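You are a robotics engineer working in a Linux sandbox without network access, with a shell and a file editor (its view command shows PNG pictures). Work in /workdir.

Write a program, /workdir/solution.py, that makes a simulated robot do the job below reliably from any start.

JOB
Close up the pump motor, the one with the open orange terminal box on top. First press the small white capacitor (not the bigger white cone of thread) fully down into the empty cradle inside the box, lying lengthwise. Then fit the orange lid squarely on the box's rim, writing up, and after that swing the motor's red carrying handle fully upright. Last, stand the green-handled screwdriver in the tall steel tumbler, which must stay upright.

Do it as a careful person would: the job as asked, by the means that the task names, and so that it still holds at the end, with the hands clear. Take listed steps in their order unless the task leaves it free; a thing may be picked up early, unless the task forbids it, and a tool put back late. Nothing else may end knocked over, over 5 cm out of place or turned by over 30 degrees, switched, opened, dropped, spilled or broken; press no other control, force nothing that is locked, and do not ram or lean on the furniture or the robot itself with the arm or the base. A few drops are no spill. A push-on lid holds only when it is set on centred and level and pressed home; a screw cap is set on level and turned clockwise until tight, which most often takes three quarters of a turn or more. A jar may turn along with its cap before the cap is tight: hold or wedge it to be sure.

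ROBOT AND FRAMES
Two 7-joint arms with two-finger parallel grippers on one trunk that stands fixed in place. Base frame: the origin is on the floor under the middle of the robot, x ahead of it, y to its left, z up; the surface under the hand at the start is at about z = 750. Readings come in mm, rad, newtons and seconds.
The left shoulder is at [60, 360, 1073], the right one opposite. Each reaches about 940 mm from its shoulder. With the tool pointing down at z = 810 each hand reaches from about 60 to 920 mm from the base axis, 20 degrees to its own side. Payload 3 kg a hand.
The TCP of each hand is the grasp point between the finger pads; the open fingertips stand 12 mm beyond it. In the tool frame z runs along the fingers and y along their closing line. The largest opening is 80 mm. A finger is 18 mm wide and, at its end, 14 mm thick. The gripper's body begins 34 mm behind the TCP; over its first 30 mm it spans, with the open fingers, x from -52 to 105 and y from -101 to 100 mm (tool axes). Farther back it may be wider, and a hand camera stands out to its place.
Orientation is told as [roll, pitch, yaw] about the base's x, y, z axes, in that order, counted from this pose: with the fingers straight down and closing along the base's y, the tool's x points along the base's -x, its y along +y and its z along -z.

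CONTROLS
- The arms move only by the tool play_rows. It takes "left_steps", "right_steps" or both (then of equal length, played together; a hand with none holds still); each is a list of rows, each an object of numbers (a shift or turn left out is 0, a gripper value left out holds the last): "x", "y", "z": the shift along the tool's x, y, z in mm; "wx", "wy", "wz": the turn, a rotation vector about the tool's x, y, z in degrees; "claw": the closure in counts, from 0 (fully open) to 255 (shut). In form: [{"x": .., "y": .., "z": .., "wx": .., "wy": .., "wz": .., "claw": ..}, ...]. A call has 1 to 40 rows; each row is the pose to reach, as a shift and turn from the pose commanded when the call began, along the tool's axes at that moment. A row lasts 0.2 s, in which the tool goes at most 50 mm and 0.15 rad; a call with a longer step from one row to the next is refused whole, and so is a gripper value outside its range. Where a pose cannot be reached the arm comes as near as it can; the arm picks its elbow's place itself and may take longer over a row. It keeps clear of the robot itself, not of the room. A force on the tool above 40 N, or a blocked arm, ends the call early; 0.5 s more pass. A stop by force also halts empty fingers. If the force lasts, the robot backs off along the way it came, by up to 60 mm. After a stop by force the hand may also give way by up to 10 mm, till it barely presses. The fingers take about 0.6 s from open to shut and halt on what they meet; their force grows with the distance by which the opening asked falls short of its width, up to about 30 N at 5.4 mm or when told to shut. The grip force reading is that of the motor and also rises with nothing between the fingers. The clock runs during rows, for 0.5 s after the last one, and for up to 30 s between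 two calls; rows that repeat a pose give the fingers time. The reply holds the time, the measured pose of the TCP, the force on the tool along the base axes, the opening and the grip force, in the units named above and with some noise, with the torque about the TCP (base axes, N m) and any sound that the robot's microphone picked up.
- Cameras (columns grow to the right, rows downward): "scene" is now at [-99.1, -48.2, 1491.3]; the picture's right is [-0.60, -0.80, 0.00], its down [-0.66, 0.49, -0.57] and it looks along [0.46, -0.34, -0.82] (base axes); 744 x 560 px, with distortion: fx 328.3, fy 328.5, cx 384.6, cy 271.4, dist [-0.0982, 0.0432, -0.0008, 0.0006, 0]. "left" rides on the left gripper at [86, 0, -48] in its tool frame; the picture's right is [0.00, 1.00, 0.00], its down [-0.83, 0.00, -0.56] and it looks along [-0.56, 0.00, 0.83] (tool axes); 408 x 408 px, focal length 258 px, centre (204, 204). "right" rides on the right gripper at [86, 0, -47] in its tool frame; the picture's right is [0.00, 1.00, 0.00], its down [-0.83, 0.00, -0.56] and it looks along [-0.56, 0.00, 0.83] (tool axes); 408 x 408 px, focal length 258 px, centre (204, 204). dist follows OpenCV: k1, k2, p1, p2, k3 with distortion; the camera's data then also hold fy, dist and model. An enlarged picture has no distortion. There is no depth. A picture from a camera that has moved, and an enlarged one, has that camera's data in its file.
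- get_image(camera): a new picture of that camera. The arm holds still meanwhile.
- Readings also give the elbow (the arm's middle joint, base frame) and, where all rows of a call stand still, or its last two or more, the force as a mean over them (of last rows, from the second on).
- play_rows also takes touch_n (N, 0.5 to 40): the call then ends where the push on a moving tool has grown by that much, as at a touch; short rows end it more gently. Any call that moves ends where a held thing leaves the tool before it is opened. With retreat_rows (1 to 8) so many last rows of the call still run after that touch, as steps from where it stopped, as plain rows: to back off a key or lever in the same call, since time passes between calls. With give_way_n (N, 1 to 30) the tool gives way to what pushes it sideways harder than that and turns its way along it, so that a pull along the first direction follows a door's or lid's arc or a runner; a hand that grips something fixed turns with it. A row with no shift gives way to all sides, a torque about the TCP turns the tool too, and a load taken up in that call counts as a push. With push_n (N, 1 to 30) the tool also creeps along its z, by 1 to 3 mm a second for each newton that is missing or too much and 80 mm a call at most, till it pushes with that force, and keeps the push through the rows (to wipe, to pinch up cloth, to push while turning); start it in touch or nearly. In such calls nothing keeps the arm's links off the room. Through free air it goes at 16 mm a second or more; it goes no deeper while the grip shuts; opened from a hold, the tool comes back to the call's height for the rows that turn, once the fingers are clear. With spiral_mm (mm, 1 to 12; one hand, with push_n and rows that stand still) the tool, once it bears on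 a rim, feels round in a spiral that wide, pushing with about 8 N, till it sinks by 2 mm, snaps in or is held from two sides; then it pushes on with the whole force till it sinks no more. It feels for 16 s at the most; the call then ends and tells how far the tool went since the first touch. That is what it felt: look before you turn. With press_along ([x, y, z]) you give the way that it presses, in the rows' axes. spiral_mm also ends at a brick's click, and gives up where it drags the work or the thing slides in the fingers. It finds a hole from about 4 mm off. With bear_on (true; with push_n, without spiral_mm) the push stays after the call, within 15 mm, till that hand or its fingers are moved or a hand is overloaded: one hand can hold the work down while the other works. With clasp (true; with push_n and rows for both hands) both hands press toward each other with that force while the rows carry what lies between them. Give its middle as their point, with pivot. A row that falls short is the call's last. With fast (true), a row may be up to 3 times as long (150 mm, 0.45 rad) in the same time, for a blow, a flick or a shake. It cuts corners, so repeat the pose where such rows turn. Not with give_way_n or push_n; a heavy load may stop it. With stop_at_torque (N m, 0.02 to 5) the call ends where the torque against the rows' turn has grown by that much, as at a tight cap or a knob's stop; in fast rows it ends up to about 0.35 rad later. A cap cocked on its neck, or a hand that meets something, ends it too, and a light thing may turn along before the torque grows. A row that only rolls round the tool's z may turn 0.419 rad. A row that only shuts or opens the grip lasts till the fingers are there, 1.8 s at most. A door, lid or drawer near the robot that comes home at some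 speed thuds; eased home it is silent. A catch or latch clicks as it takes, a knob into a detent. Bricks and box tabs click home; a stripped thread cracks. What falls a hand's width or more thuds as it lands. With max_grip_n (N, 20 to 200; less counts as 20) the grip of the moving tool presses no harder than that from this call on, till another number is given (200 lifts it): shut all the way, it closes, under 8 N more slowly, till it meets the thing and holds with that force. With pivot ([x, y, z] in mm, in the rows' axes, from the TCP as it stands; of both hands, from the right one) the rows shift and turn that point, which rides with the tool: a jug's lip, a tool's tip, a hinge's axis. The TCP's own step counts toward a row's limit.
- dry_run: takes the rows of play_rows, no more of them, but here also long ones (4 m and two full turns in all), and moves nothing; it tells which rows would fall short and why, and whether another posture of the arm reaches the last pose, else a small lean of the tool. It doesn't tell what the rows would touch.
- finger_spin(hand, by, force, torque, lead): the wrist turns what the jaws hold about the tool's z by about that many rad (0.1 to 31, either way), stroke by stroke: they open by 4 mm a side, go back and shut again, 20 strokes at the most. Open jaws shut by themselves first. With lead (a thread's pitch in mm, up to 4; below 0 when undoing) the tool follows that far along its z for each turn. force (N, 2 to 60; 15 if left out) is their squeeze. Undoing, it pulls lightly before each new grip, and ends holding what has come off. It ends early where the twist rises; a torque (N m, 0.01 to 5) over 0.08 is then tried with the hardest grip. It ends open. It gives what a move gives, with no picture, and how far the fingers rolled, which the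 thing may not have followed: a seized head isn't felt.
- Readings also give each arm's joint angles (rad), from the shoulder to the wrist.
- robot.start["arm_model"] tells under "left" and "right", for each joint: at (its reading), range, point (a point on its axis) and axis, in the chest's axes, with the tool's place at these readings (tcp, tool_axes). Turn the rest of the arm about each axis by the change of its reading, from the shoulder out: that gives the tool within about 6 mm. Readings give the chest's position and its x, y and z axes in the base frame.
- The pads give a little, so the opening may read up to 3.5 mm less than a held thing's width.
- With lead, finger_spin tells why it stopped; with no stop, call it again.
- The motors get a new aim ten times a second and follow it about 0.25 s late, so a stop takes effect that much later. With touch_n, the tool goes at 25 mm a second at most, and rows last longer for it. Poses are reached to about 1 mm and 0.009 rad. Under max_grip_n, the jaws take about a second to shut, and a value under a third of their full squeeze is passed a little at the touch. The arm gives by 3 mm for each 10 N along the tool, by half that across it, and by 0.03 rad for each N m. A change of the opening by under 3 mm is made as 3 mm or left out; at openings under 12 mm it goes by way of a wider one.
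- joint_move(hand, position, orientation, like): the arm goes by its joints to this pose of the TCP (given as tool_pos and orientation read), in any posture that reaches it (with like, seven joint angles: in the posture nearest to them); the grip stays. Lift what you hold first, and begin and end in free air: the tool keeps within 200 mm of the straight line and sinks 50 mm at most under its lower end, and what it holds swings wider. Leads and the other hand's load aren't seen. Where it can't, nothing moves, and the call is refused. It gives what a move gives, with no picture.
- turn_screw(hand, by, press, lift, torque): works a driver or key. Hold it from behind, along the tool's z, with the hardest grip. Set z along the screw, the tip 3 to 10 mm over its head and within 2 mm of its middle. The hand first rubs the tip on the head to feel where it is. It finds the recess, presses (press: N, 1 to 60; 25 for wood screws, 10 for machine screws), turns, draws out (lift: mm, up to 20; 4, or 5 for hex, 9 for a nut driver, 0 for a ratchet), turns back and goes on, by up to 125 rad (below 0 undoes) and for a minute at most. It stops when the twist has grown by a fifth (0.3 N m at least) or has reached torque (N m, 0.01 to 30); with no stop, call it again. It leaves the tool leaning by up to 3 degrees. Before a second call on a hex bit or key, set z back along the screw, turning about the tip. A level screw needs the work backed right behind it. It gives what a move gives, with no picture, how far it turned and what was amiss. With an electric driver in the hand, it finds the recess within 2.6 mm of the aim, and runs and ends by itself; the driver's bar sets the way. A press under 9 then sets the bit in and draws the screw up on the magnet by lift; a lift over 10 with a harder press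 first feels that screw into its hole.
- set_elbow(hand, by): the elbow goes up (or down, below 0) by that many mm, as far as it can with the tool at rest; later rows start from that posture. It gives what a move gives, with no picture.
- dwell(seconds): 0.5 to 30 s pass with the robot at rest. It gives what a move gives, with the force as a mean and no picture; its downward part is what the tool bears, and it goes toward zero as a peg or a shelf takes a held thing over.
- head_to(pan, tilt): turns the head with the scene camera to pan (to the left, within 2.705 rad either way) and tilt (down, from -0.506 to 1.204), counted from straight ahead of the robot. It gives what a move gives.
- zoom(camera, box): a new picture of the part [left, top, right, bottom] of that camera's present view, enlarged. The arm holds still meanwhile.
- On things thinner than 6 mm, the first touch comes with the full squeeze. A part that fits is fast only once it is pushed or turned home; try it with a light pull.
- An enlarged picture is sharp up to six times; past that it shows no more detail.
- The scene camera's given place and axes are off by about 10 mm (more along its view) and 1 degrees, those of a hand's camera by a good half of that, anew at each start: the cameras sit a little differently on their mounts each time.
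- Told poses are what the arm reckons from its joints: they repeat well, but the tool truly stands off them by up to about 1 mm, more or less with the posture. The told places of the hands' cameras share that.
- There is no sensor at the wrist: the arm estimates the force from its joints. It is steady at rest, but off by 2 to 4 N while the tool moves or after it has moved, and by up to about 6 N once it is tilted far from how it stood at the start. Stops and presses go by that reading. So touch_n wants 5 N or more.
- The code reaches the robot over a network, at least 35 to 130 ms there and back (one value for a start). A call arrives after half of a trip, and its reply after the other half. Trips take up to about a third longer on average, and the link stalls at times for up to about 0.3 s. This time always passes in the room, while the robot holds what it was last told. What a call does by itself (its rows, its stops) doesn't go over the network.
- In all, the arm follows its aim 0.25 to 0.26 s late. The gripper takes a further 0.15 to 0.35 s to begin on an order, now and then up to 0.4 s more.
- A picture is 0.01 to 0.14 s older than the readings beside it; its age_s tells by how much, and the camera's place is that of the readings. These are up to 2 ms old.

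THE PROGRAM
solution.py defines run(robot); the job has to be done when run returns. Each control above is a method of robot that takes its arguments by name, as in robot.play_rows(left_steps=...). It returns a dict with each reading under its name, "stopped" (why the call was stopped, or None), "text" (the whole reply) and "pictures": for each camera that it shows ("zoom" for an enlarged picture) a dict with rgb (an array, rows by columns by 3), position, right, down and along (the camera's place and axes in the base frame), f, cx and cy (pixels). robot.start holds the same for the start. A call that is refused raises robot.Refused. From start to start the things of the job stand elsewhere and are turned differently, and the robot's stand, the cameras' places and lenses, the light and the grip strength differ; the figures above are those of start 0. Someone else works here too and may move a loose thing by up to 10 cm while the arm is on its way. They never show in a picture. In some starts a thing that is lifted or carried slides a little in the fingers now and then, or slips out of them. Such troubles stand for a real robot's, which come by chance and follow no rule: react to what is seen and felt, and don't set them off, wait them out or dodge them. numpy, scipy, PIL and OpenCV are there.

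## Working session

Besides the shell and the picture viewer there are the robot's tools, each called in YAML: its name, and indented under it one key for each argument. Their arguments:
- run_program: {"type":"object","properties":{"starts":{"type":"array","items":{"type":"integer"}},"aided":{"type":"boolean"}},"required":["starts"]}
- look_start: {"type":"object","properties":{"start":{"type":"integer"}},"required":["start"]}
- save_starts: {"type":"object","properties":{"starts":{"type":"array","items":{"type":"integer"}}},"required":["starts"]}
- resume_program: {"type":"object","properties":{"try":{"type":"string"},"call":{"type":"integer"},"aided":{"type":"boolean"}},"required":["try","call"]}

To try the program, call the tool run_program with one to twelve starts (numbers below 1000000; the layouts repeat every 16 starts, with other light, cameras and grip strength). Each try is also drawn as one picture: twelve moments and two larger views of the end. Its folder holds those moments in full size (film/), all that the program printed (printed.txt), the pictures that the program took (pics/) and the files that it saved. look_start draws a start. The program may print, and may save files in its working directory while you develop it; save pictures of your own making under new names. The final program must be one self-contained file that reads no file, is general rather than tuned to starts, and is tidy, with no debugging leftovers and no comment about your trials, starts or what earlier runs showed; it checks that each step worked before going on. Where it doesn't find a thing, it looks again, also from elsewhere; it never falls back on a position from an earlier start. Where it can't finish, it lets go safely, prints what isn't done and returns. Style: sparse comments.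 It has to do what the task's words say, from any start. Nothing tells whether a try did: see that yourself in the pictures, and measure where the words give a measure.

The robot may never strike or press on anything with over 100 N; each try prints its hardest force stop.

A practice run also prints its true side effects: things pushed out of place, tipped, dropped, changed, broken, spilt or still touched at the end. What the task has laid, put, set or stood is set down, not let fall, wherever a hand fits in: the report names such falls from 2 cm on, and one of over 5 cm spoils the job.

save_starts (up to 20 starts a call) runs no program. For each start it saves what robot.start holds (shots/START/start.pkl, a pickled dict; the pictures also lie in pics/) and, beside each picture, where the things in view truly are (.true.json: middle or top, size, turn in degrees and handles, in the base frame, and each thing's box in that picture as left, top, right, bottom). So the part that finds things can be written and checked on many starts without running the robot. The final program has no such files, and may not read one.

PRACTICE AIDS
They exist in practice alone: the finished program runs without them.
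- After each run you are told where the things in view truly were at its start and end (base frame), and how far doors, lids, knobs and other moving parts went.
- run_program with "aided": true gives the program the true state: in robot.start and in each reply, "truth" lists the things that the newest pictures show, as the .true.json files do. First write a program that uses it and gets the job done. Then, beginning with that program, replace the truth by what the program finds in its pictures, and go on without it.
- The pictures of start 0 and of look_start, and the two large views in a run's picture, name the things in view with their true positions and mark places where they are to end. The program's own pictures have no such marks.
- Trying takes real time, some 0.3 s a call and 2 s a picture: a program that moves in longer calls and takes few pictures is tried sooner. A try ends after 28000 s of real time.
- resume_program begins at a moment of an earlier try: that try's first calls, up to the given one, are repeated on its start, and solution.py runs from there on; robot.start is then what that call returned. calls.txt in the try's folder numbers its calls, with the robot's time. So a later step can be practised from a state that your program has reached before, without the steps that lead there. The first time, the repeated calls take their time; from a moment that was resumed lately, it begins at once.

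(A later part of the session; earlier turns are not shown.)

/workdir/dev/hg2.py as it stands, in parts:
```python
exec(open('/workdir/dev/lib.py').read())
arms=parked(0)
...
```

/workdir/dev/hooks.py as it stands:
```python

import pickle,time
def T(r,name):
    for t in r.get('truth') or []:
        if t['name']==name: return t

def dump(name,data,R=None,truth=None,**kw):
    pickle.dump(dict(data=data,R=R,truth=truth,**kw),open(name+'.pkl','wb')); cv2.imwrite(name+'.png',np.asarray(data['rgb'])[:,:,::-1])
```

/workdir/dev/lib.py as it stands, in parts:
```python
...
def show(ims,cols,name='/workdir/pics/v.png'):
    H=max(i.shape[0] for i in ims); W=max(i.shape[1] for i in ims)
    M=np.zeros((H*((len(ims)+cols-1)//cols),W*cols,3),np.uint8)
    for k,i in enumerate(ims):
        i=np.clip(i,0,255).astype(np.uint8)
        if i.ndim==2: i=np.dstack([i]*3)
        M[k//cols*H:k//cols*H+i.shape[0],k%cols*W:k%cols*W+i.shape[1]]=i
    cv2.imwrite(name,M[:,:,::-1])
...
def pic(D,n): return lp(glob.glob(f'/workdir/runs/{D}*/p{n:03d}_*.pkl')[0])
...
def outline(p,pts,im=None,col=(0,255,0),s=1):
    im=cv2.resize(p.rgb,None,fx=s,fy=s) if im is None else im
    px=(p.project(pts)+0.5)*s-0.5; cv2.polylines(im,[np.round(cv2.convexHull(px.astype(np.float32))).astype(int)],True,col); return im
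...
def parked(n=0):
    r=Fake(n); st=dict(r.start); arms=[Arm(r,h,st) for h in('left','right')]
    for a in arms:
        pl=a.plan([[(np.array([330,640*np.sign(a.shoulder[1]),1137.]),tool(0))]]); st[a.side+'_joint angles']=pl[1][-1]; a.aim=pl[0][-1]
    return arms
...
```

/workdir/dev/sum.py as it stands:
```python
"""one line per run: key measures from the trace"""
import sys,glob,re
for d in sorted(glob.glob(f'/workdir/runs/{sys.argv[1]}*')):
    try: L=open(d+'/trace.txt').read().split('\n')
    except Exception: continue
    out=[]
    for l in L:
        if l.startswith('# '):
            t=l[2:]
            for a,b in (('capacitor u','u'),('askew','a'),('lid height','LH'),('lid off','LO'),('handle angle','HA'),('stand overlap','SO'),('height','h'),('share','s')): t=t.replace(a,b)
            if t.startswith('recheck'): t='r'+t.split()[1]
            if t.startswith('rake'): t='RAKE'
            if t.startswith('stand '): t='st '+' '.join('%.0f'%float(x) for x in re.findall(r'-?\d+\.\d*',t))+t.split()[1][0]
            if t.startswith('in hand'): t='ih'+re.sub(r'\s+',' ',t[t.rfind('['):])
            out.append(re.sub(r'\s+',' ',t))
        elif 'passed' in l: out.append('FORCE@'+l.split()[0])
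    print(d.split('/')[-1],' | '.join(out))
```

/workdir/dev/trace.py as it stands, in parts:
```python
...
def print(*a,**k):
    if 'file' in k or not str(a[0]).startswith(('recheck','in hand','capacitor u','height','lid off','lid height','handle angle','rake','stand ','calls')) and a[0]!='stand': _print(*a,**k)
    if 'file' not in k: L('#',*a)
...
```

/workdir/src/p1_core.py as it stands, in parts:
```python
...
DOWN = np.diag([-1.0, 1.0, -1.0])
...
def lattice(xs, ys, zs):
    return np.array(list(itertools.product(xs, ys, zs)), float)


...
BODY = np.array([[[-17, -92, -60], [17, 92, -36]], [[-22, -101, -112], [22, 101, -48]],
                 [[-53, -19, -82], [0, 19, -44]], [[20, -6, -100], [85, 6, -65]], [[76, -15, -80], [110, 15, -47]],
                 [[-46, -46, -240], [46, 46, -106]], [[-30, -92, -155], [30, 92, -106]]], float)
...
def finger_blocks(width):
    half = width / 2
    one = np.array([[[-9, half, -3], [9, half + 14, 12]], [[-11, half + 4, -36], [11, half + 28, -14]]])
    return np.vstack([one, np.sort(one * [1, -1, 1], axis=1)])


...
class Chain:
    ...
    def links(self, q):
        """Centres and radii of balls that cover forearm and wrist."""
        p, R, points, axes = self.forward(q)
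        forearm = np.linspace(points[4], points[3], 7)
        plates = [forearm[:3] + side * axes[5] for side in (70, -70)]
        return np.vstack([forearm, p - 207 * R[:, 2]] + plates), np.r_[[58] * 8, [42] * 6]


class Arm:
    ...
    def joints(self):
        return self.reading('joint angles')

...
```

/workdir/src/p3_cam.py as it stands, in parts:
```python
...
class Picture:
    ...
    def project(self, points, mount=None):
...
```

run_program:
  starts: [251,252,253,254,255,256,257,258,259,264,263,267]

```text
start 251: the program ran to its end; ended at 510 s after 276 calls; force stops 1, the hardest at 40 N; side effects: none; picture: runs/044_start251/film.png
truly, at the start (base frame, mm): new capacitor middle [750.0, 18.0, 766.0], turned -90.0 degrees; capacitor cradle top [565.0, -132.0, 869.0], turned -79.0 degrees; terminal box lid middle [545.0, 28.0, 763.0], turned 14.0 degrees; terminal box rim top [579.0, -129.0, 902.0], turned -79.0 degrees; carrying handle middle [636.0, -118.0, 862.0], turned to -110.0 degrees (shut -110.0, open 0.0); green screwdriver middle [900.0, -189.0, 760.0], turned -90.0 degrees; steel tumbler middle [535.0, -405.0, 807.0], turned 9.0 degrees; pump motor middle [583.0, -148.0, 826.0], turned -79.0 degrees; motor fan middle [566.0, -60.0, 812.0], turned to 0.0 degrees (shut 0.0, open 360.0); lid screw middle [550.0, -305.0, 753.0], turned 2.0 degrees; white thread middle [516.0, -353.0, 751.0]; thick cotton string middle [549.0, -342.0, 752.0]; lid screw middle [574.0, -312.0, 753.0], turned -68.0 degrees; 13 mm steel nut middle [530.0, 145.0, 753.0], turned -90.0 degrees; pliers handle middle [652.0, -271.0, 756.0], turned to -0.0 degrees (shut 0.0, open 30.0); casing bolt middle [546.0, 161.0, 753.0],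 turned 124.0 degrees
truly, at the end (base frame, mm): capacitor cradle top [565.0, -132.0, 869.0], turned -79.0 degrees; terminal box lid middle [579.0, -130.0, 912.0], turned 101.0 degrees; terminal box rim top [579.0, -129.0, 902.0], turned -79.0 degrees; carrying handle middle [579.0, -129.0, 945.0], turned to -0.0 degrees (shut -110.0, open 0.0); green screwdriver middle [543.0, -411.0, 833.0], turned 131.0 degrees; steel tumbler middle [535.0, -405.0, 807.0], turned 9.0 degrees
truly, parts that move: carrying handle turns from -110 (shut) to 0 (open) degrees: -110 at the start, -110 to 0 on the way, -0 at the end; motor fan turns from 0 (shut) to 360 (open) degrees: 0 at the start, 0 to 0 on the way, 0 at the end; pliers handle turns from 0 (shut) to 30 (open) degrees: -0 at the start, -0 to -0 on the way, -0 at the end; cooler motor shaft turns from 0 (shut) to 360 (open) degrees: -0 at the start, -0 to -0 on the way, 0 at the end
ready_driver: something is in the way of the hand

start 252: the program ran to its end; ended at 296 s after 176 calls; force stops 0; side effects: none; picture: runs/044_start252/film.png
truly, at the start (base frame, mm): new capacitor middle [650.0, 18.0, 766.0], turned -90.0 degrees; capacitor cradle top [465.0, -132.0, 869.0], turned -79.0 degrees; terminal box lid middle [500.0, 65.0, 763.0], turned -90.0 degrees; terminal box rim top [479.0, -129.0, 902.0], turned -79.0 degrees; carrying handle middle [536.0, -118.0, 862.0], turned to -110.0 degrees (shut -110.0, open 0.0); green screwdriver middle [800.0, -189.0, 760.0], turned -90.0 degrees; steel tumbler middle [431.0, -395.0, 807.0], turned 176.0 degrees; motor fan middle [466.0, -60.0, 812.0], turned to 0.0 degrees (shut 0.0, open 360.0); pump motor middle [483.0,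 -147.0, 826.0], turned -79.0 degrees; 13 mm steel nut middle [430.0, 145.0, 753.0], turned -90.0 degrees; casing bolt middle [446.0, 161.0, 753.0], turned 124.0 degrees; thick cotton string middle [449.0, -342.0, 752.0]; white thread middle [416.0, -353.0, 751.0]; lid screw middle [474.0, -312.0, 753.0], turned -68.0 degrees; rusty casing bolt middle [464.0, 173.0, 753.0], turned 90.0 degrees
truly, at the end (base frame, mm): capacitor cradle top [465.0, -132.0, 869.0], turned -79.0 degrees; terminal box lid middle [479.0, -129.0, 912.0], turned -79.0 degrees; terminal box rim top [479.0, -129.0, 902.0], turned -79.0 degrees; carrying handle middle [479.0, -129.0, 945.0], turned to -0.0 degrees (shut -110.0, open 0.0); green screwdriver middle [437.0, -403.0, 832.0], turned 94.0 degrees; steel tumbler middle [431.0, -395.0, 807.0], turned 176.0 degrees; 14 mm wrench socket middle [499.0, -643.0, 764.0], turned 129.0 degrees; yellow screwdriver middle [538.0, -710.0, 762.0], turned 3.0 degrees; steel gear middle [513.0, -603.0, 760.0], turned -90.0 degrees; round tin middle [525.0, -622.0, 766.0], turned -90.0 degrees; 17 mm wrench socket middle [543.0, -646.0, 766.0], turned 37.0 degrees; 12 mm wrench socket middle [559.0, -610.0, 769.0], turned -90.0 degrees
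truly, parts that move: carrying handle turns from -110 (shut) to 0 (open) degrees: -110 at the start, -110 to 0 on the way, -0 at the end; motor fan turns from 0 (shut) to 360 (open) degrees: 0 at the start, 0 to 0 on the way, 0 at the end; pliers handle turns from 0 (shut) to 30 (open) degrees: -0 at the start, -0 to -0 on the way, -0 at the end; cooler motor shaft turns from 0 (shut) to 360 (open) degrees: -0 at the start, -0 to -0 on the way, -0 at the end

start 253: the program ran to its end; ended at 396 s after 240 calls; force stops 0; side effects: none; picture: runs/044_start253/film.png
truly, at the start (base frame, mm): new capacitor middle [481.0, 64.0, 766.0], turned 1.0 degrees; capacitor cradle top [415.0, -182.0, 869.0], turned -79.0 degrees; terminal box lid middle [438.0, -16.0, 763.0], turned 170.0 degrees; terminal box rim top [429.0, -179.0, 902.0], turned -79.0 degrees; carrying handle middle [486.0, -168.0, 862.0], turned to -110.0 degrees (shut -110.0, open 0.0); green screwdriver middle [750.0, -239.0, 760.0], turned -90.0 degrees; steel tumbler middle [411.0, -485.0, 807.0], turned -90.0 degrees; stepped coil former middle [613.0, 249.0, 817.0], turned -90.0 degrees; thin wire offcut middle [484.0, -470.0, 757.0]; combination spanner middle [478.0, -504.0, 754.0], turned -107.0 degrees; long tie bolt middle [464.0, -468.0, 753.0], turned -126.0 degrees; rusty 12 mm nut middle [506.0, -459.0, 753.0], turned -21.0 degrees; combination spanner middle [523.0, -516.0, 754.0], turned -98.0 degrees; red sleeving packet middle [716.0, 87.0, 755.0]; ring spanner middle [623.0, 91.0, 754.0], turned 65.0 degrees; 18 mm steel washer middle [526.0, -470.0, 751.0], turned -90.0 degrees
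truly, at the end (base frame, mm): terminal box lid middle [429.0, -180.0, 912.0], turned 101.0 degrees; terminal box rim top [429.0, -179.0, 902.0], turned -79.0 degrees; carrying handle middle [429.0, -179.0, 945.0], turned to -0.0 degrees (shut -110.0, open 0.0); green screwdriver middle [413.0, -475.0, 832.0], turned -68.0 degrees; steel tumbler middle [411.0, -485.0, 807.0], turned -90.0 degrees; 14 mm wrench socket middle [449.0, -693.0, 764.0], turned 129.0 degrees; steel gear middle [463.0, -653.0, 760.0], turned -90.0 degrees; round tin middle [475.0, -672.0, 766.0], turned -90.0 degrees; yellow screwdriver middle [488.0, -760.0, 762.0], turned 3.0 degrees; 17 mm wrench socket middle [493.0, -696.0, 766.0], turned 37.0 degrees; 12 mm wrench socket middle [509.0, -660.0, 769.0], turned -90.0 degrees; combination spanner middle [478.0, -504.0, 754.0], turned -107.0 degrees; thin wire offcut middle [475.0, -471.0, 755.0]; rewound stator middle [615.0, -655.0, 801.0], turned -90.0 degrees; long tie bolt middle [464.0, -468.0, 753.0], turned -126.0 degrees; thin wire offcut middle [484.0, -470.0, 757.0]
truly, parts that move: carrying handle turns from -110 (shut) to 0 (open) degrees: -110 at the start, -110 to 0 on the way, -0 at the end; motor fan turns from 0 (shut) to 360 (open) degrees: 0 at the start, 0 to 0 on the way, -0 at the end; pliers handle turns from 0 (shut) to 30 (open) degrees: -0 at the start, -0 to -0 on the way, -0 at the end; cooler motor shaft turns from 0 (shut) to 360 (open) degrees: -0 at the start, -0 to -0 on the way, -0 at the end
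stand_driver: it slipped out of the fingers

start 254: the program ran to its end; ended at 362 s after 199 calls; force stops 0; side effects: none; picture: runs/044_start254/film.png
truly, at the start (base frame, mm): new capacitor middle [700.0, 168.0, 766.0], turned -90.0 degrees; capacitor cradle top [515.0, 18.0, 869.0], turned -79.0 degrees; terminal box lid middle [547.0, 198.0, 763.0], turned 111.0 degrees; terminal box rim top [529.0, 21.0, 902.0], turned -79.0 degrees; carrying handle middle [586.0, 32.0, 862.0], turned to -110.0 degrees (shut -110.0, open 0.0); green screwdriver middle [850.0, -39.0, 760.0], turned -90.0 degrees; steel tumbler middle [511.0, -286.0, 807.0], turned -90.0 degrees; thick cotton string middle [499.0, -192.0, 752.0]; lid screw middle [524.0, -162.0, 753.0], turned -68.0 degrees; white thread middle [467.0, -203.0, 751.0]; lid screw middle [500.0, -155.0, 753.0], turned 2.0 degrees; long tie bolt middle [564.0, -268.0, 753.0], turned -126.0 degrees; rusty 12 mm nut middle [606.0, -259.0, 753.0], turned -21.0 degrees; combination spanner middle [578.0, -304.0, 754.0], turned -107.0 degrees; pump motor middle [533.0, 2.0, 826.0], turned -79.0 degrees; white thread cone middle [678.0, -197.0, 777.0], turned -69.0 degrees
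truly, at the end (base frame, mm): capacitor cradle top [515.0, 18.0, 869.0], turned -79.0 degrees; terminal box lid middle [529.0, 20.0, 912.0], turned 101.0 degrees; terminal box rim top [529.0, 21.0, 902.0], turned -79.0 degrees; carrying handle middle [529.0, 21.0, 945.0], turned to -0.0 degrees (shut -110.0, open 0.0); green screwdriver middle [508.0, -297.0, 833.0], turned 38.0 degrees; steel tumbler middle [511.0, -286.0, 807.0], turned -90.0 degrees; yellow screwdriver middle [588.0, -560.0, 762.0], turned 3.0 degrees
truly, parts that move: carrying handle turns from -110 (shut) to 0 (open) degrees: -110 at the start, -110 to 0 on the way, -0 at the end; motor fan turns from 0 (shut) to 360 (open) degrees: 0 at the start, 0 to 0 on the way, -0 at the end; pliers handle turns from 0 (shut) to 30 (open) degrees: -0 at the start, -0 to -0 on the way, -0 at the end

start 255: the program ran to its end; ended at 338 s after 190 calls; force stops 0; side effects: none; picture: runs/044_start255/film.png
truly, at the start (base frame, mm): new capacitor middle [650.0, 18.0, 766.0], turned -90.0 degrees; capacitor cradle top [465.0, -132.0, 869.0], turned -79.0 degrees; terminal box lid middle [467.0, 34.0, 763.0], turned 94.0 degrees; terminal box rim top [479.0, -129.0, 902.0], turned -79.0 degrees; carrying handle middle [536.0, -118.0, 862.0], turned to -110.0 degrees (shut -110.0, open 0.0); green screwdriver middle [800.0, -189.0, 760.0], turned -90.0 degrees; steel tumbler middle [461.0, -435.0, 807.0], turned -90.0 degrees; motor fan middle [466.0, -60.0, 812.0], turned to 0.0 degrees (shut 0.0, open 360.0); pump motor middle [483.0, -147.0, 826.0], turned -79.0 degrees; 13 mm steel nut middle [430.0, 145.0, 753.0], turned -90.0 degrees; casing bolt middle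 [446.0, 161.0, 753.0], turned 124.0 degrees; rusty casing bolt middle [464.0, 173.0, 753.0], turned 90.0 degrees; casing bolt middle [496.0, 202.0, 753.0], turned -34.0 degrees; shaft seal middle [606.0, 83.0, 753.0], turned -90.0 degrees; brass impeller middle [435.0, 252.0, 757.0], turned -90.0 degrees; taped cable joint middle [596.0, -112.0, 754.0], turned 0.0 degrees
truly, at the end (base frame, mm): capacitor cradle top [465.0, -132.0, 869.0], turned -79.0 degrees; terminal box lid middle [479.0, -130.0, 912.0], turned 101.0 degrees; terminal box rim top [479.0, -129.0, 902.0], turned -79.0 degrees; carrying handle middle [479.0, -129.0, 945.0], turned to -0.0 degrees (shut -110.0, open 0.0); green screwdriver middle [468.0, -442.0, 833.0], turned 137.0 degrees; steel tumbler middle [461.0, -435.0, 807.0], turned -90.0 degrees; 14 mm wrench socket middle [499.0, -643.0, 764.0], turned 129.0 degrees; yellow screwdriver middle [538.0, -710.0, 762.0], turned 3.0 degrees; steel gear middle [513.0, -603.0, 760.0], turned -90.0 degrees; round tin middle [525.0, -622.0, 766.0], turned -90.0 degrees; 17 mm wrench socket middle [543.0, -646.0, 766.0], turned 37.0 degrees; 12 mm wrench socket middle [559.0, -610.0, 769.0], turned -90.0 degrees
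truly, parts that move: carrying handle turns from -110 (shut) to 0 (open) degrees: -110 at the start, -110 to 0 on the way, -0 at the end; motor fan turns from 0 (shut) to 360 (open) degrees: 0 at the start, 0 to 0 on the way, -0 at the end; pliers handle turns from 0 (shut) to 30 (open) degrees: -0 at the start, -0 to -0 on the way, -0 at the end; cooler motor shaft turns from 0 (shut) to 360 (open) degrees: -0 at the start, -0 to -0 on the way, -0 at the end

start 256: the program ran to its end; ended at 329 s after 195 calls; force stops 0; side effects: none; picture: runs/044_start256/film.png
truly, at the start (base frame, mm): new capacitor middle [585.0, -54.0, 766.0], turned -105.0 degrees; capacitor cradle top [415.0, -182.0, 869.0], turned -79.0 degrees; terminal box lid middle [385.0, -5.0, 763.0], turned -94.0 degrees; terminal box rim top [429.0, -179.0, 902.0], turned -79.0 degrees; carrying handle middle [486.0, -168.0, 862.0], turned to -110.0 degrees (shut -110.0, open 0.0); green screwdriver middle [750.0, -239.0, 760.0], turned -90.0 degrees; steel tumbler middle [383.0, -504.0, 807.0], turned 90.0 degrees; black motor cable middle [495.0, -144.0, 809.0]; motor fan middle [416.0, -110.0, 812.0], turned to 0.0 degrees (shut 0.0, open 360.0); white thread cone middle [578.0, -397.0, 777.0], turned -69.0 degrees; teal wire middle [550.0, -387.0, 761.0]; pump motor middle [433.0, -197.0, 826.0], turned -79.0 degrees; shaft seal middle [556.0, 33.0, 753.0], turned -90.0 degrees; teal wire middle [547.0, -354.0, 760.0]; lid screw middle [528.0, -61.0, 753.0], turned 62.0 degrees; lid screw middle [539.0, -54.0, 753.0], turned -118.0 degrees
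truly, at the end (base frame, mm): capacitor cradle top [415.0, -182.0, 869.0], turned -79.0 degrees; terminal box lid middle [429.0, -180.0, 912.0], turned -79.0 degrees; terminal box rim top [429.0, -179.0, 902.0], turned -79.0 degrees; carrying handle middle [429.0, -179.0, 945.0], turned to -0.0 degrees (shut -110.0, open 0.0); green screwdriver middle [395.0, -505.0, 833.0], turned 138.0 degrees; steel tumbler middle [383.0, -504.0, 807.0], turned 90.0 degrees; 14 mm wrench socket middle [449.0, -693.0, 764.0], turned 129.0 degrees; steel gear middle [463.0, -653.0, 760.0], turned -90.0 degrees; round tin middle [475.0, -672.0, 766.0], turned -90.0 degrees; yellow screwdriver middle [488.0, -760.0, 762.0], turned 3.0 degrees; 17 mm wrench socket middle [493.0, -696.0, 766.0], turned 37.0 degrees; 12 mm wrench socket middle [509.0, -660.0, 769.0], turned -90.0 degrees; combination spanner middle [478.0, -504.0, 754.0], turned -107.0 degrees; thin wire offcut middle [475.0, -471.0, 755.0]; rewound stator middle [615.0, -655.0, 801.0], turned -90.0 degrees; long tie bolt middle [464.0, -468.0, 753.0], turned -126.0 degrees
truly, parts that move: carrying handle turns from -110 (shut) to 0 (open) degrees: -110 at the start, -110 to 0 on the way, -0 at the end; motor fan turns from 0 (shut) to 360 (open) degrees: 0 at the start, 0 to 0 on the way, -0 at the end; pliers handle turns from 0 (shut) to 30 (open) degrees: -0 at the start, -0 to -0 on the way, -0 at the end; cooler motor shaft turns from 0 (shut) to 360 (open) degrees: -0 at the start, -0 to -0 on the way, -0 at the end
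fit_lid: something is in the way of the hand

start 257: the program ran to its end; ended at 310 s after 175 calls; force stops 0; side effects: none; picture: runs/044_start257/film.png
truly, at the start (base frame, mm): new capacitor middle [616.0, 421.0, 766.0], turned -144.0 degrees; capacitor cradle top [515.0, 118.0, 869.0], turned -79.0 degrees; terminal box lid middle [510.0, 307.0, 763.0], turned -33.0 degrees; terminal box rim top [529.0, 121.0, 902.0], turned -79.0 degrees; carrying handle middle [586.0, 132.0, 862.0], turned to -110.0 degrees (shut -110.0, open 0.0); green screwdriver middle [850.0, 61.0, 760.0], turned -90.0 degrees; steel tumbler middle [486.0, -243.0, 808.0], turned 105.0 degrees; pump motor middle [533.0, 103.0, 826.0], turned -79.0 degrees; lid screw middle [500.0, -55.0, 753.0], turned 2.0 degrees; lid screw middle [524.0, -62.0, 753.0], turned -68.0 degrees; thick cotton string middle [499.0, -92.0, 752.0]; pliers handle middle [602.0, -21.0, 756.0], turned to -0.0 degrees (shut 0.0, open 30.0); black motor cable middle [595.0, 156.0, 809.0]; red pliers middle [622.0, -37.0, 756.0], turned -151.0 degrees; white thread middle [466.0, -104.0, 751.0]; teal wire middle [647.0, -54.0, 760.0]
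truly, at the end (base frame, mm): capacitor cradle top [515.0, 118.0, 869.0], turned -79.0 degrees; terminal box lid middle [529.0, 120.0, 912.0], turned -79.0 degrees; terminal box rim top [529.0, 121.0, 902.0], turned -79.0 degrees; carrying handle middle [529.0, 121.0, 945.0], turned to -0.0 degrees (shut -110.0, open 0.0); green screwdriver middle [477.0, -240.0, 833.0], turned 16.0 degrees; steel tumbler middle [486.0, -243.0, 808.0], turned 105.0 degrees; brass impeller middle [485.0, 502.0, 757.0], turned -90.0 degrees; ceiling fan cover middle [561.0, 672.0, 771.0], turned -90.0 degrees
truly, parts that move: carrying handle turns from -110 (shut) to 0 (open) degrees: -110 at the start, -110 to 0 on the way, -0 at the end; pliers handle turns from 0 (shut) to 30 (open) degrees: -0 at the start, -0 to -0 on the way, -0 at the end; motor fan turns from 0 (shut) to 360 (open) degrees: 0 at the start, 0 to 0 on the way, -0 at the end

start 258: the program ran to its end; ended at 374 s after 219 calls; force stops 0; side effects: none; picture: runs/044_start258/film.png
truly, at the start (base frame, mm): new capacitor middle [700.0, 168.0, 766.0], turned -90.0 degrees; capacitor cradle top [515.0, 18.0, 869.0], turned -79.0 degrees; terminal box lid middle [496.0, 191.0, 763.0], turned -4.0 degrees; terminal box rim top [529.0, 21.0, 902.0], turned -79.0 degrees; carrying handle middle [586.0, 32.0, 862.0], turned to -110.0 degrees (shut -110.0, open 0.0); green screwdriver middle [850.0, -39.0, 760.0], turned -90.0 degrees; steel tumbler middle [511.0, -286.0, 807.0], turned -90.0 degrees; motor fan middle [516.0, 90.0, 812.0], turned to 0.0 degrees (shut 0.0, open 360.0); casing bolt middle [496.0, 311.0, 753.0], turned 124.0 degrees; 13 mm steel nut middle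 [480.0, 295.0, 753.0], turned -90.0 degrees; rusty casing bolt middle [514.0, 323.0, 753.0], turned 90.0 degrees; casing bolt middle [546.0, 352.0, 753.0], turned -34.0 degrees; black motor cable middle [595.0, 56.0, 809.0]; thin wire offcut middle [584.0, -270.0, 757.0]; long tie bolt middle [564.0, -268.0, 753.0], turned -126.0 degrees; white thread cone middle [678.0, -197.0, 777.0], turned -69.0 degrees
truly, at the end (base frame, mm): capacitor cradle top [515.0, 18.0, 869.0], turned -79.0 degrees; terminal box lid middle [529.0, 20.0, 912.0], turned -79.0 degrees; terminal box rim top [529.0, 21.0, 902.0], turned -79.0 degrees; carrying handle middle [529.0, 21.0, 945.0], turned to -0.0 degrees (shut -110.0, open 0.0); green screwdriver middle [503.0, -291.0, 833.0], turned 31.0 degrees; steel tumbler middle [511.0, -286.0, 807.0], turned -90.0 degrees; yellow screwdriver middle [588.0, -560.0, 762.0], turned 3.0 degrees
truly, parts that move: carrying handle turns from -110 (shut) to 0 (open) degrees: -110 at the start, -110 to 0 on the way, -0 at the end; motor fan turns from 0 (shut) to 360 (open) degrees: 0 at the start, 0 to 0 on the way, -0 at the end; pliers handle turns from 0 (shut) to 30 (open) degrees: -0 at the start, -0 to -0 on the way, -0 at the end

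start 259: the program ran to its end; ended at 409 s after 223 calls; force stops 0; side effects: none; picture: runs/044_start259/film.png
truly, at the start (base frame, mm): new capacitor middle [568.0, 174.0, 766.0], turned 21.0 degrees; capacitor cradle top [465.0, -132.0, 869.0], turned -79.0 degrees; terminal box lid middle [482.0, 22.0, 763.0], turned 3.0 degrees; terminal box rim top [479.0, -129.0, 902.0], turned -79.0 degrees; carrying handle middle [536.0, -118.0, 862.0], turned to -110.0 degrees (shut -110.0, open 0.0); green screwdriver middle [800.0, -189.0, 760.0], turned -90.0 degrees; steel tumbler middle [461.0, -435.0, 807.0], turned -90.0 degrees; white thread cone middle [628.0, -347.0, 777.0], turned -69.0 degrees; motor fan middle [466.0, -60.0, 812.0], turned to 0.0 degrees (shut 0.0, open 360.0); teal wire middle [600.0, -337.0, 761.0]; teal wire middle [597.0, -304.0, 760.0]; red pliers middle [572.0, -287.0, 756.0], turned -151.0 degrees; thin wire offcut middle [534.0, -420.0, 757.0]; rusty 12 mm nut middle [556.0, -409.0, 753.0], turned -21.0 degrees; thin wire offcut middle [525.0, -421.0, 755.0]; pliers handle middle [552.0, -271.0, 756.0], turned to -0.0 degrees (shut 0.0, open 30.0)
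truly, at the end (base frame, mm): capacitor cradle top [465.0, -132.0, 869.0], turned -79.0 degrees; terminal box lid middle [479.0, -130.0, 912.0], turned 101.0 degrees; terminal box rim top [479.0, -129.0, 902.0], turned -79.0 degrees; carrying handle middle [479.0, -129.0, 945.0], turned to -0.0 degrees (shut -110.0, open 0.0); green screwdriver middle [464.0, -445.0, 833.0], turned 133.0 degrees; steel tumbler middle [461.0, -435.0, 807.0], turned -90.0 degrees; 14 mm wrench socket middle [499.0, -643.0, 764.0], turned 129.0 degrees; yellow screwdriver middle [538.0, -710.0, 762.0], turned 3.0 degrees; steel gear middle [513.0, -603.0, 760.0], turned -90.0 degrees; round tin middle [525.0, -622.0, 766.0], turned -90.0 degrees; 17 mm wrench socket middle [543.0, -646.0, 766.0], turned 37.0 degrees; 12 mm wrench socket middle [559.0, -610.0, 769.0], turned -90.0 degrees
truly, parts that move: carrying handle turns from -110 (shut) to 0 (open) degrees: -110 at the start, -110 to 0 on the way, -0 at the end; motor fan turns from 0 (shut) to 360 (open) degrees: 0 at the start, 0 to 0 on the way, -0 at the end; pliers handle turns from 0 (shut) to 30 (open) degrees: -0 at the start, -0 to -0 on the way, -0 at the end; tester dial turns from 0 (shut) to 110 (open) degrees: 0 at the start, 0 to 0 on the way, 0 at the end; cooler motor shaft turns from 0 (shut) to 360 (open) degrees: -0 at the start, -0 to -0 on the way, -0 at the end
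fit_lid: it slipped out of the fingers

start 264: the program ran to its end; ended at 384 s after 223 calls; force stops 0; side effects: none; picture: runs/044_start264/film.png
truly, at the start (base frame, mm): new capacitor middle [700.0, 68.0, 766.0], turned -90.0 degrees; capacitor cradle top [515.0, -82.0, 869.0], turned -79.0 degrees; terminal box lid middle [502.0, 69.0, 763.0], turned -176.0 degrees; terminal box rim top [529.0, -79.0, 902.0], turned -79.0 degrees; carrying handle middle [586.0, -68.0, 862.0], turned to -110.0 degrees (shut -110.0, open 0.0); green screwdriver middle [850.0, -139.0, 760.0], turned -90.0 degrees; steel tumbler middle [486.0, -416.0, 807.0], turned -84.0 degrees; pump motor middle [533.0, -97.0, 826.0], turned -79.0 degrees; lid screw middle [500.0, -255.0, 753.0], turned 2.0 degrees; lid screw middle [524.0, -262.0, 753.0], turned -68.0 degrees; thick cotton string middle [499.0, -292.0, 752.0]; white thread middle [467.0, -303.0, 751.0]; pliers handle middle [602.0, -221.0, 756.0], turned to -0.0 degrees (shut 0.0, open 30.0); long tie bolt middle [564.0, -368.0, 753.0], turned -126.0 degrees; red pliers middle [622.0, -237.0, 756.0], turned -151.0 degrees; thin wire offcut middle [575.0, -371.0, 755.0]
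truly, at the end (base frame, mm): capacitor cradle top [515.0, -82.0, 869.0], turned -79.0 degrees; terminal box lid middle [529.0, -80.0, 912.0], turned 101.0 degrees; terminal box rim top [529.0, -79.0, 902.0], turned -79.0 degrees; carrying handle middle [529.0, -79.0, 945.0], turned to -0.0 degrees (shut -110.0, open 0.0); green screwdriver middle [489.0, -424.0, 832.0], turned 109.0 degrees; steel tumbler middle [486.0, -416.0, 807.0], turned -84.0 degrees; yellow screwdriver middle [588.0, -660.0, 762.0], turned 3.0 degrees; 14 mm wrench socket middle [549.0, -593.0, 764.0], turned 129.0 degrees
truly, parts that move: carrying handle turns from -110 (shut) to 0 (open) degrees: -110 at the start, -110 to 0 on the way, -0 at the end; pliers handle turns from 0 (shut) to 30 (open) degrees: -0 at the start, -0 to -0 on the way, -0 at the end; motor fan turns from 0 (shut) to 360 (open) degrees: 0 at the start, 0 to 0 on the way, -0 at the end; cooler motor shaft turns from 0 (shut) to 360 (open) degrees: -0 at the start, -0 to -0 on the way, -0 at the end
ready_driver: something is in the way of the hand

start 263: the program ran to its end; ended at 336 s after 192 calls; force stops 0; side effects: none; picture: runs/044_start263/film.png
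truly, at the start (base frame, mm): new capacitor middle [608.0, -53.0, 766.0], turned 87.0 degrees; capacitor cradle top [465.0, -182.0, 869.0], turned -79.0 degrees; terminal box lid middle [484.0, 4.0, 763.0], turned -173.0 degrees; terminal box rim top [479.0, -179.0, 902.0], turned -79.0 degrees; carrying handle middle [536.0, -168.0, 862.0], turned to -110.0 degrees (shut -110.0, open 0.0); green screwdriver middle [800.0, -239.0, 760.0], turned -90.0 degrees; steel tumbler middle [439.0, -560.0, 808.0], turned -169.0 degrees; motor fan middle [466.0, -110.0, 812.0], turned to 0.0 degrees (shut 0.0, open 360.0); 13 mm steel nut middle [430.0, 95.0, 753.0], turned -90.0 degrees; casing bolt middle [446.0, 111.0, 753.0], turned 124.0 degrees; rusty casing bolt middle [464.0, 123.0, 753.0], turned 90.0 degrees; black motor cable middle [545.0, -144.0, 809.0]; casing bolt middle [496.0, 152.0, 753.0], turned -34.0 degrees; pump motor middle [483.0, -197.0, 826.0], turned -79.0 degrees; brass impeller middle [435.0, 202.0, 757.0], turned -90.0 degrees; thin wire offcut middle [525.0, -471.0, 755.0]
truly, at the end (base frame, mm): capacitor cradle top [465.0, -182.0, 869.0], turned -79.0 degrees; terminal box lid middle [479.0, -179.0, 912.0], turned -79.0 degrees; terminal box rim top [479.0, -179.0, 902.0], turned -79.0 degrees; carrying handle middle [479.0, -179.0, 945.0], turned to -0.0 degrees (shut -110.0, open 0.0); green screwdriver middle [436.0, -569.0, 833.0], turned 86.0 degrees; steel tumbler middle [438.0, -560.0, 808.0], turned -169.0 degrees; 14 mm wrench socket middle [499.0, -693.0, 764.0], turned 129.0 degrees; steel gear middle [513.0, -653.0, 760.0], turned -90.0 degrees; yellow screwdriver middle [538.0, -760.0, 762.0], turned 3.0 degrees; round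 tin middle [525.0, -672.0, 766.0], turned -90.0 degrees; 17 mm wrench socket middle [543.0, -696.0, 766.0], turned 37.0 degrees; 12 mm wrench socket middle [559.0, -660.0, 769.0], turned -90.0 degrees
truly, parts that move: carrying handle turns from -110 (shut) to 0 (open) degrees: -110 at the start, -110 to 0 on the way, -0 at the end; motor fan turns from 0 (shut) to 360 (open) degrees: 0 at the start, 0 to 0 on the way, 0 at the end; pliers handle turns from 0 (shut) to 30 (open) degrees: -0 at the start, -0 to -0 on the way, -0 at the end; cooler motor shaft turns from 0 (shut) to 360 (open) degrees: -0 at the start, -0 to -0 on the way, -0 at the end

start 267: the program ran to its end; ended at 546 s after 281 calls; force stops 0; side effects: none; picture: runs/044_start267/film.png
truly, at the start (base frame, mm): new capacitor middle [750.0, 18.0, 766.0], turned -90.0 degrees; capacitor cradle top [565.0, -132.0, 869.0], turned -79.0 degrees; terminal box lid middle [545.0, 28.0, 763.0], turned 14.0 degrees; terminal box rim top [579.0, -129.0, 902.0], turned -79.0 degrees; carrying handle middle [636.0, -118.0, 862.0], turned to -110.0 degrees (shut -110.0, open 0.0); green screwdriver middle [900.0, -189.0, 760.0], turned -90.0 degrees; steel tumbler middle [535.0, -405.0, 807.0], turned 10.0 degrees; white thread middle [517.0, -353.0, 751.0]; thick cotton string middle [549.0, -342.0, 752.0]; lid screw middle [550.0, -305.0, 753.0], turned 2.0 degrees; motor fan middle [566.0, -60.0, 812.0], turned to 0.0 degrees (shut 0.0, open 360.0); thin wire offcut middle [634.0, -420.0, 757.0]; combination spanner middle [628.0, -454.0, 754.0], turned -107.0 degrees; rusty 12 mm nut middle [656.0, -409.0, 753.0], turned -21.0 degrees; combination spanner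 middle [673.0, -466.0, 754.0], turned -98.0 degrees; pump motor middle [583.0, -147.0, 826.0], turned -79.0 degrees
truly, at the end (base frame, mm): capacitor cradle top [565.0, -132.0, 869.0], turned -79.0 degrees; terminal box lid middle [579.0, -130.0, 912.0], turned 101.0 degrees; terminal box rim top [579.0, -129.0, 902.0], turned -79.0 degrees; carrying handle middle [579.0, -129.0, 945.0], turned to -0.0 degrees (shut -110.0, open 0.0); green screwdriver middle [542.0, -411.0, 833.0], turned 135.0 degrees; steel tumbler middle [535.0, -405.0, 807.0], turned 10.0 degrees
truly, parts that move: carrying handle turns from -110 (shut) to 0 (open) degrees: -110 at the start, -110 to 0 on the way, -0 at the end; motor fan turns from 0 (shut) to 360 (open) degrees: 0 at the start, 0 to 0 on the way, -0 at the end; pliers handle turns from 0 (shut) to 30 (open) degrees: -0 at the start, -0 to -0 on the way, -0 at the end; cooler motor shaft turns from 0 (shut) to 360 (open) degrees: -0 at the start, -0 to -0 on the way, -0 at the end
ready_driver: the screwdriver is not where it was seen
```

```bash
cd /workdir; python dev/sum.py 044 | cut -c1-420 | sed -E 's/ \| calls.*//'; for r in 251 256 264; do echo == $r; grep -B7 -A1 "in the way" runs/044_start$r/trace.txt | cut -c1-150; done; echo == 267; grep -B5 -A8 "not where" runs/044_start267/trace.txt | cut -c1-150
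```

```text
044_start251 r0.98 | ih[-1.2 -0. 2. ] s 0.41 | u -3.2 v 0.4 a -0.2 | h wall 0.9 | h -0.1 | u -2.7 v 0.5 a -0.2 | r0.82 | r0.76 | LO [-2.3 -0.2 0. ] a -0.0 | LH 0.7 | LO [ 0.9 -0.3 0. ] a 0.1 | r0.85 | RAKE | r0.65 | FORCE@152 | ready_driver: something is in the way of the hand | r0.85 | RAKE | r0.76 | HA 86.0 | HA 0.0 | ih[ 0.9 -1.2 -0.2] s 0.79 | st -0 1 -1T | SO 0.88
044_start252 r0.99 | ih[-0.3 0. -1.4] s 0.70 | u -3.0 v 0.6 a -0.2 | h wall 0.2 | h 0.0 | u -2.9 v 0.5 a -0.3 | r0.72 | LO [0.5 0.3 0. ] a -0.6 | LH 0.2 | LO [ 0.8 -0.1 0. ] a -0.1 | HA 111.0 | HA 0.0 | r0.90 | ih[5.2 3.6 2.6] s 0.76 | st -0 0 2T | SO 0.88
044_start253 r0.90 | ih[ 1.2 -0. 2.3] s 0.70 | u -4.5 v -0.5 a 0.0 | h wall 0.0 | h 4.7 | u -4.4 v 0.0 a -0.2 | h 4.5 | u -5.0 v -0.8 a -0.4 | h 4.6 | u -5.3 v -0.3 a -0.5 | h -0.1 | u -5.8 v 0.1 a -0.4 | r0.67 | r0.71 | LO [-2.8 0.3 0. ] a -0.6 | LH 0.1 | LO [-0.2 -0.3 0. ] a 0.0 | HA 113.0 | HA -1.0 | r0.91 | stand_driver: it slipped out of the fingers | SO 0.00 | r0.76 | ih[ 2.6 -8.1 0.3] s 0.73 | st -0 0 2T | SO 
044_start254 r0.96 | ih[-0.2 -0. 8.6] s 0.66 | u -3.3 v -0.4 a 0.1 | h wall 0.9 | h 0.0 | u -2.9 v -0.5 a 0.1 | r0.77 | LO [ 0.5 -1.5 0. ] a -0.1 | LH 0.8 | LO [0.7 0.3 0. ] a -0.0 | r0.92 | RAKE | HA 109.0 | HA 0.0 | r0.83 | ih[-0.1 1.6 1. ] s 0.70 | st 0 0 -3T | SO 0.83
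044_start255 r0.95 | ih[-2.2 0. 6.3] s 0.59 | u -4.1 v 1.0 a 0.1 | h wall 0.4 | h 4.1 | u -2.8 v 0.8 a -0.2 | h -0.3 | u -2.7 v 1.0 a -0.2 | r0.73 | LO [-1.5 -0.7 0. ] a 0.0 | LH 0.0 | LO [ 1.1 -0.7 0. ] a -0.0 | HA 109.0 | HA 1.0 | r0.93 | ih[-2.7 -0.7 3.7] s 0.80 | st 0 0 -6T | ih[ 0.1 -0.5 0.1] s 0.81 | st 0 -1 -6T | SO 0.90
044_start256 r0.94 | ih[-1.6 -0. 3.1] s 0.75 | u -3.3 v 0.1 a 0.7 | h wall 1.0 | h -0.2 | u -3.4 v 0.4 a 0.7 | r0.75 | fit_lid: something is in the way of the hand | r0.73 | LO [-1.6 0.4 0. ] a 0.7 | LH 1.1 | LO [ 0.9 -0.4 0. ] a -0.0 | HA 110.0 | HA 0.0 | r0.90 | ih[-6. -3.7 2.1] s 0.73 | st 1 0 -7T | ih[ 0.2 0.5 -0.1] s 0.77 | st -0 -0 -6T | SO 0.83
044_start257 r0.98 | ih[-1.5 -0. -3.6] s 0.78 | u -3.4 v 0.5 a -0.0 | h wall 0.1 | h 0.0 | u -3.1 v 0.6 a -0.3 | r0.76 | LO [-2.4 0.6 0. ] a -0.3 | LH 0.0 | LO [ 0.9 -0.6 0. ] a -0.1 | HA 109.0 | HA 0.0 | r0.94 | ih[1.4 1.7 3.3] s 0.69 | st 0 -0 -1T | SO 0.89
044_start258 r0.93 | ih[ 0.2 -0. -2.7] s 0.62 | u -2.8 v -0.4 a -0.3 | h wall 0.1 | h 4.9 | u -3.0 v 0.1 a -0.2 | h -0.1 | u -2.7 v 0.3 a -0.4 | r0.76 | r0.74 | LO [-0.6 0.6 0. ] a 0.1 | LH 0.4 | LO [ 0.9 -0.2 0. ] a -0.0 | r0.98 | RAKE | HA 112.0 | HA 0.0 | r0.83 | ih[-1.4 3.2 1.1] s 0.67 | st -1 -0 -2T | SO 0.87
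044_start259 r0.97 | ih[-0.4 -0. -3.2] s 0.76 | u -3.2 v 0.2 a -4.4 | h wall 0.2 | h -0.3 | u -3.5 v -0.4 a -2.7 | r0.84 | r0.81 | fit_lid: it slipped out of the fingers | r0.86 | LO [-1.6 -0.3 0. ] a 0.1 | LH 0.3 | LO [ 0.8 -0.6 0. ] a 0.0 | HA 109.0 | HA 0.0 | r0.90 | ih[-5.6 5.2 4.9] s 0.76 | ih[0.1 0.7 0.1] s 0.77 | st 0 -0 -6T | ih[-0.2 0.6 1. ] s 0.79 | st 0 -1 -6T | SO 0.90
044_start263 r0.96 | ih[ 0.8 0. -2.4] s 0.74 | u -0.8 v 1.4 a -0.5 | h wall 0.4 | h -0.6 | u -1.5 v 1.6 a -0.4 | r0.85 | r0.80 | LO [ 1.4 -0.2 0. ] a -0.2 | LH 0.1 | LO [ 0.8 -0. 0. ] a -0.1 | HA 111.0 | HA 0.0 | r0.91 | ih[ 2.1 -3.9 4.7] s 0.79 | st -0 -0 2T | SO 0.85
044_start264 r0.97 | ih[ 0.1 -0. 2.7] s 0.49 | u -2.7 v -0.1 a 0.2 | h wall 1.0 | h 0.1 | u -3.2 v 0.1 a 0.2 | r0.64 | r0.70 | LO [-0.1 0.4 0. ] a 0.6 | LH 1.3 | LO [ 0.8 -0.1 0. ] a -0.2 | r0.76 | ready_driver: something is in the way of the hand | r0.82 | RAKE | HA 109.0 | HA 0.0 | r0.91 | ih[-2.8 -6.3 -0.2] s 0.80 | st -0 0 -4T | SO 0.84
044_start267 r0.99 | ih[-0.3 0. -0.7] s 0.94 | u -3.2 v -1.1 a -0.2 | h wall 0.2 | h 4.6 | u -1.7 v -0.1 a -0.2 | h -0.2 | u -1.4 v -0.5 a -0.3 | r0.83 | r0.80 | LO [-0.5 0.2 0. ] a -0.2 | LH 0.1 | LO [ 0.8 -0. 0. ] a -0.0 | r0.75 | ready_driver: the screwdriver is not where it was seen | r0.75 | RAKE | r0.72 | RAKE | r0.80 | HA 85.0 | HA 0.0 | ih[ 0.3 0.7 -0.2] s 0.83 | st 0 -1 -3T | SO 0.91
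== 251
choose None cpu 0.0
> rake_driver
choose right cost 5.5 gap 12 links 15 slack 7 yaw 50 [ 0.22  0.26 -0.94] [858.9, -97.2, 776.4] cpu 2.8
150 262s r 18  [850.0, -97.1, 824.3] F [2.0, 1.0, 0.0] o 79.6 
# recheck 0.65 [2.9 0.  0. ] -0.2
152 263s r 1  [862.2, -94.6, 817.1] F [-2.1, 0.7, 3.9] o 79.6 stopped in row 1 (right hand): the force on the tool passed 
153 264s r 9 {'touch_n': 6} [862.2, -94.2, 816.1] F [2.7, -0.2, -0.4] o 79.6 stopped in row 3 (right hand): the force on the tool changed
# ready_driver: something is in the way of the hand
> withdraw
== 256
76 127s l 2  [453.1, 50.5, 1046.4] F [0.3, -1.6, -0.7] o 22.3 
< find ([382.9, -4.2, 750.0], -94.0, 727) cpu 0.9
choose left cost 2.7 gap 30 links 117 slack 337 yaw -94 [ 0.  0. -1.] [386.3, 43.7, 770.5] cpu 0.0
78 133s l 22  [386.4, 44.1, 840.4] F [-0.8, -2.0, -0.1] o 68.5 
# recheck 0.75 [1.  0.6 0. ] -0.1
80 134s l 2  [386.7, 47.2, 800.2] F [-0.9, -1.0, 1.2] o 68.5 
81 136s l 6 {'touch_n': 6} [388.4, 47.3, 789.6] F [-1.2, -0.9, 3.3] o 68.5 stopped in row 4 (left hand): the force on the tool changed 
# fit_lid: something is in the way of the hand
> withdraw
== 264
choose None cpu 0.0
> rake_driver
choose right cost 3.1 gap 10 links 48 slack 10 yaw 80 [ 0.09  0.25 -0.96] [825.6, -67.4, 773.8] cpu 0.8
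130 225s r 23  [818.0, -67.5, 823.5] F [0.7, 1.2, -0.1] o 80.0 
# recheck 0.76 [-0.1  0.5  0. ] -0.4
132 227s r 1  [825.8, -67.0, 791.7] F [1.2, 2.4, -1.2] o 80.0 
133 228s r 4 {'touch_n': 6} [826.2, -65.1, 779.5] F [-0.7, 2.5, 1.0] o 80.0 stopped in row 4 (right hand): the force on the tool changed
# ready_driver: something is in the way of the hand
> withdraw
== 267
choose None cpu 0.0
> rake_driver
choose right cost 11.6 gap 13 links 35 slack 7 yaw 91 [ 0.15  0.26 -0.95] [856.8, -130.4, 778.5] cpu 0.3
139 257s r 23  [849.2, -131.7, 827.7] F [0.0, 0.6, -2.4] o 80.1 
# recheck 0.75 [-0. -7.  0.] -0.7
# ready_driver: the screwdriver is not where it was seen
> withdraw
141 259s r 10 {'touch_n': 15} [842.5, -143.5, 870.6] F [-0.9, -0.6, -3.5] o 80.1 
> ready_driver
> find screwdriver
142 264s r 21  [834.6, -120.4, 1045.7] F [-1.8, 0.8, -1.8] o 80.1 
145 266s r 2  [813.4, -159.5, 1045.4] F [-0.6, 1.1, -1.9] o 80.1 
147 267s r 2  [794.7, -100.2, 1045.7] F [-0.6, 0.2, -2.1] o 80.1 
< find ([899.4, -137.0, 760.5], 270.1, 3696) cpu 0.4
```

```bash
cd /workdir; cat > dev/hit.py <<'E'
exec(open('/workdir/dev/lib.py').read())
D,call,pn=sys.argv[1],sys.argv[2],[int(x) for x in sys.argv[3].split(',')]
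j=next(l.split() for l in open(f'/workdir/runs/{D}/joints.txt') if l.split()[0]==call)
q=np.array(j[2:9],float); p=np.array(j[9:12],float); R=Rotation.from_euler('xyz',np.array(j[12:15],float)).as_matrix()@DOWN
w=float(sys.argv[4]); arm=parked(0)[j[1]=='right']; balls,rad=arm.chain.links(q); print(np.c_[balls,balls[:,2]-rad].round())
ims=[]
for n in pn:
    P=pic(D,n); s=630/P.rgb.shape[1]; im=cv2.resize(P.rgb,None,fx=s,fy=s).astype(np.uint8).copy()
    for b in list(BODY[:5])+list(finger_blocks(w)):
        pts=p+lattice(*b.T)@R.T; low=pts[np.argsort(pts[:,2])[:4]]
        outline(P,low,im,(0,255,0),s); c=(P.project(low[:1])[0]*s).astype(int); cv2.putText(im,'%.0f'%low[0,2],tuple(map(int,c)),0,0.4,(255,255,0))
    ims.append(im)
show(ims,2)
E
ls runs/044_start251 | grep pkl | sed -n '/p13/,/p16/p' | tr '\n' ' '; python dev/hit.py 044_start251 152 145,151 80
```

```text
p130_recheck.pkl p144_find.pkl p145_find.pkl p147_find.pkl p149_find.pkl p151_recheck.pkl p156_find.pkl p157_find.pkl p159_find.pkl p161_find.pkl [[ 731. -173.  982.  924.]
 [ 673. -195. 1001.  943.]
 [ 614. -217. 1021.  963.]
 [ 556. -239. 1041.  983.]
 [ 498. -261. 1060. 1002.]
 [ 439. -283. 1080. 1022.]
 [ 381. -305. 1100. 1042.]
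 [ 809. -144. 1010.  952.]
 [ 704. -109.  991.  949.]
 [ 646. -131. 1011.  969.]
 [ 587. -153. 1030.  988.]
 [ 758. -237.  972.  930.]
 [ 700. -259.  992.  950.]
 [ 641. -281. 1012.  970.]]
```

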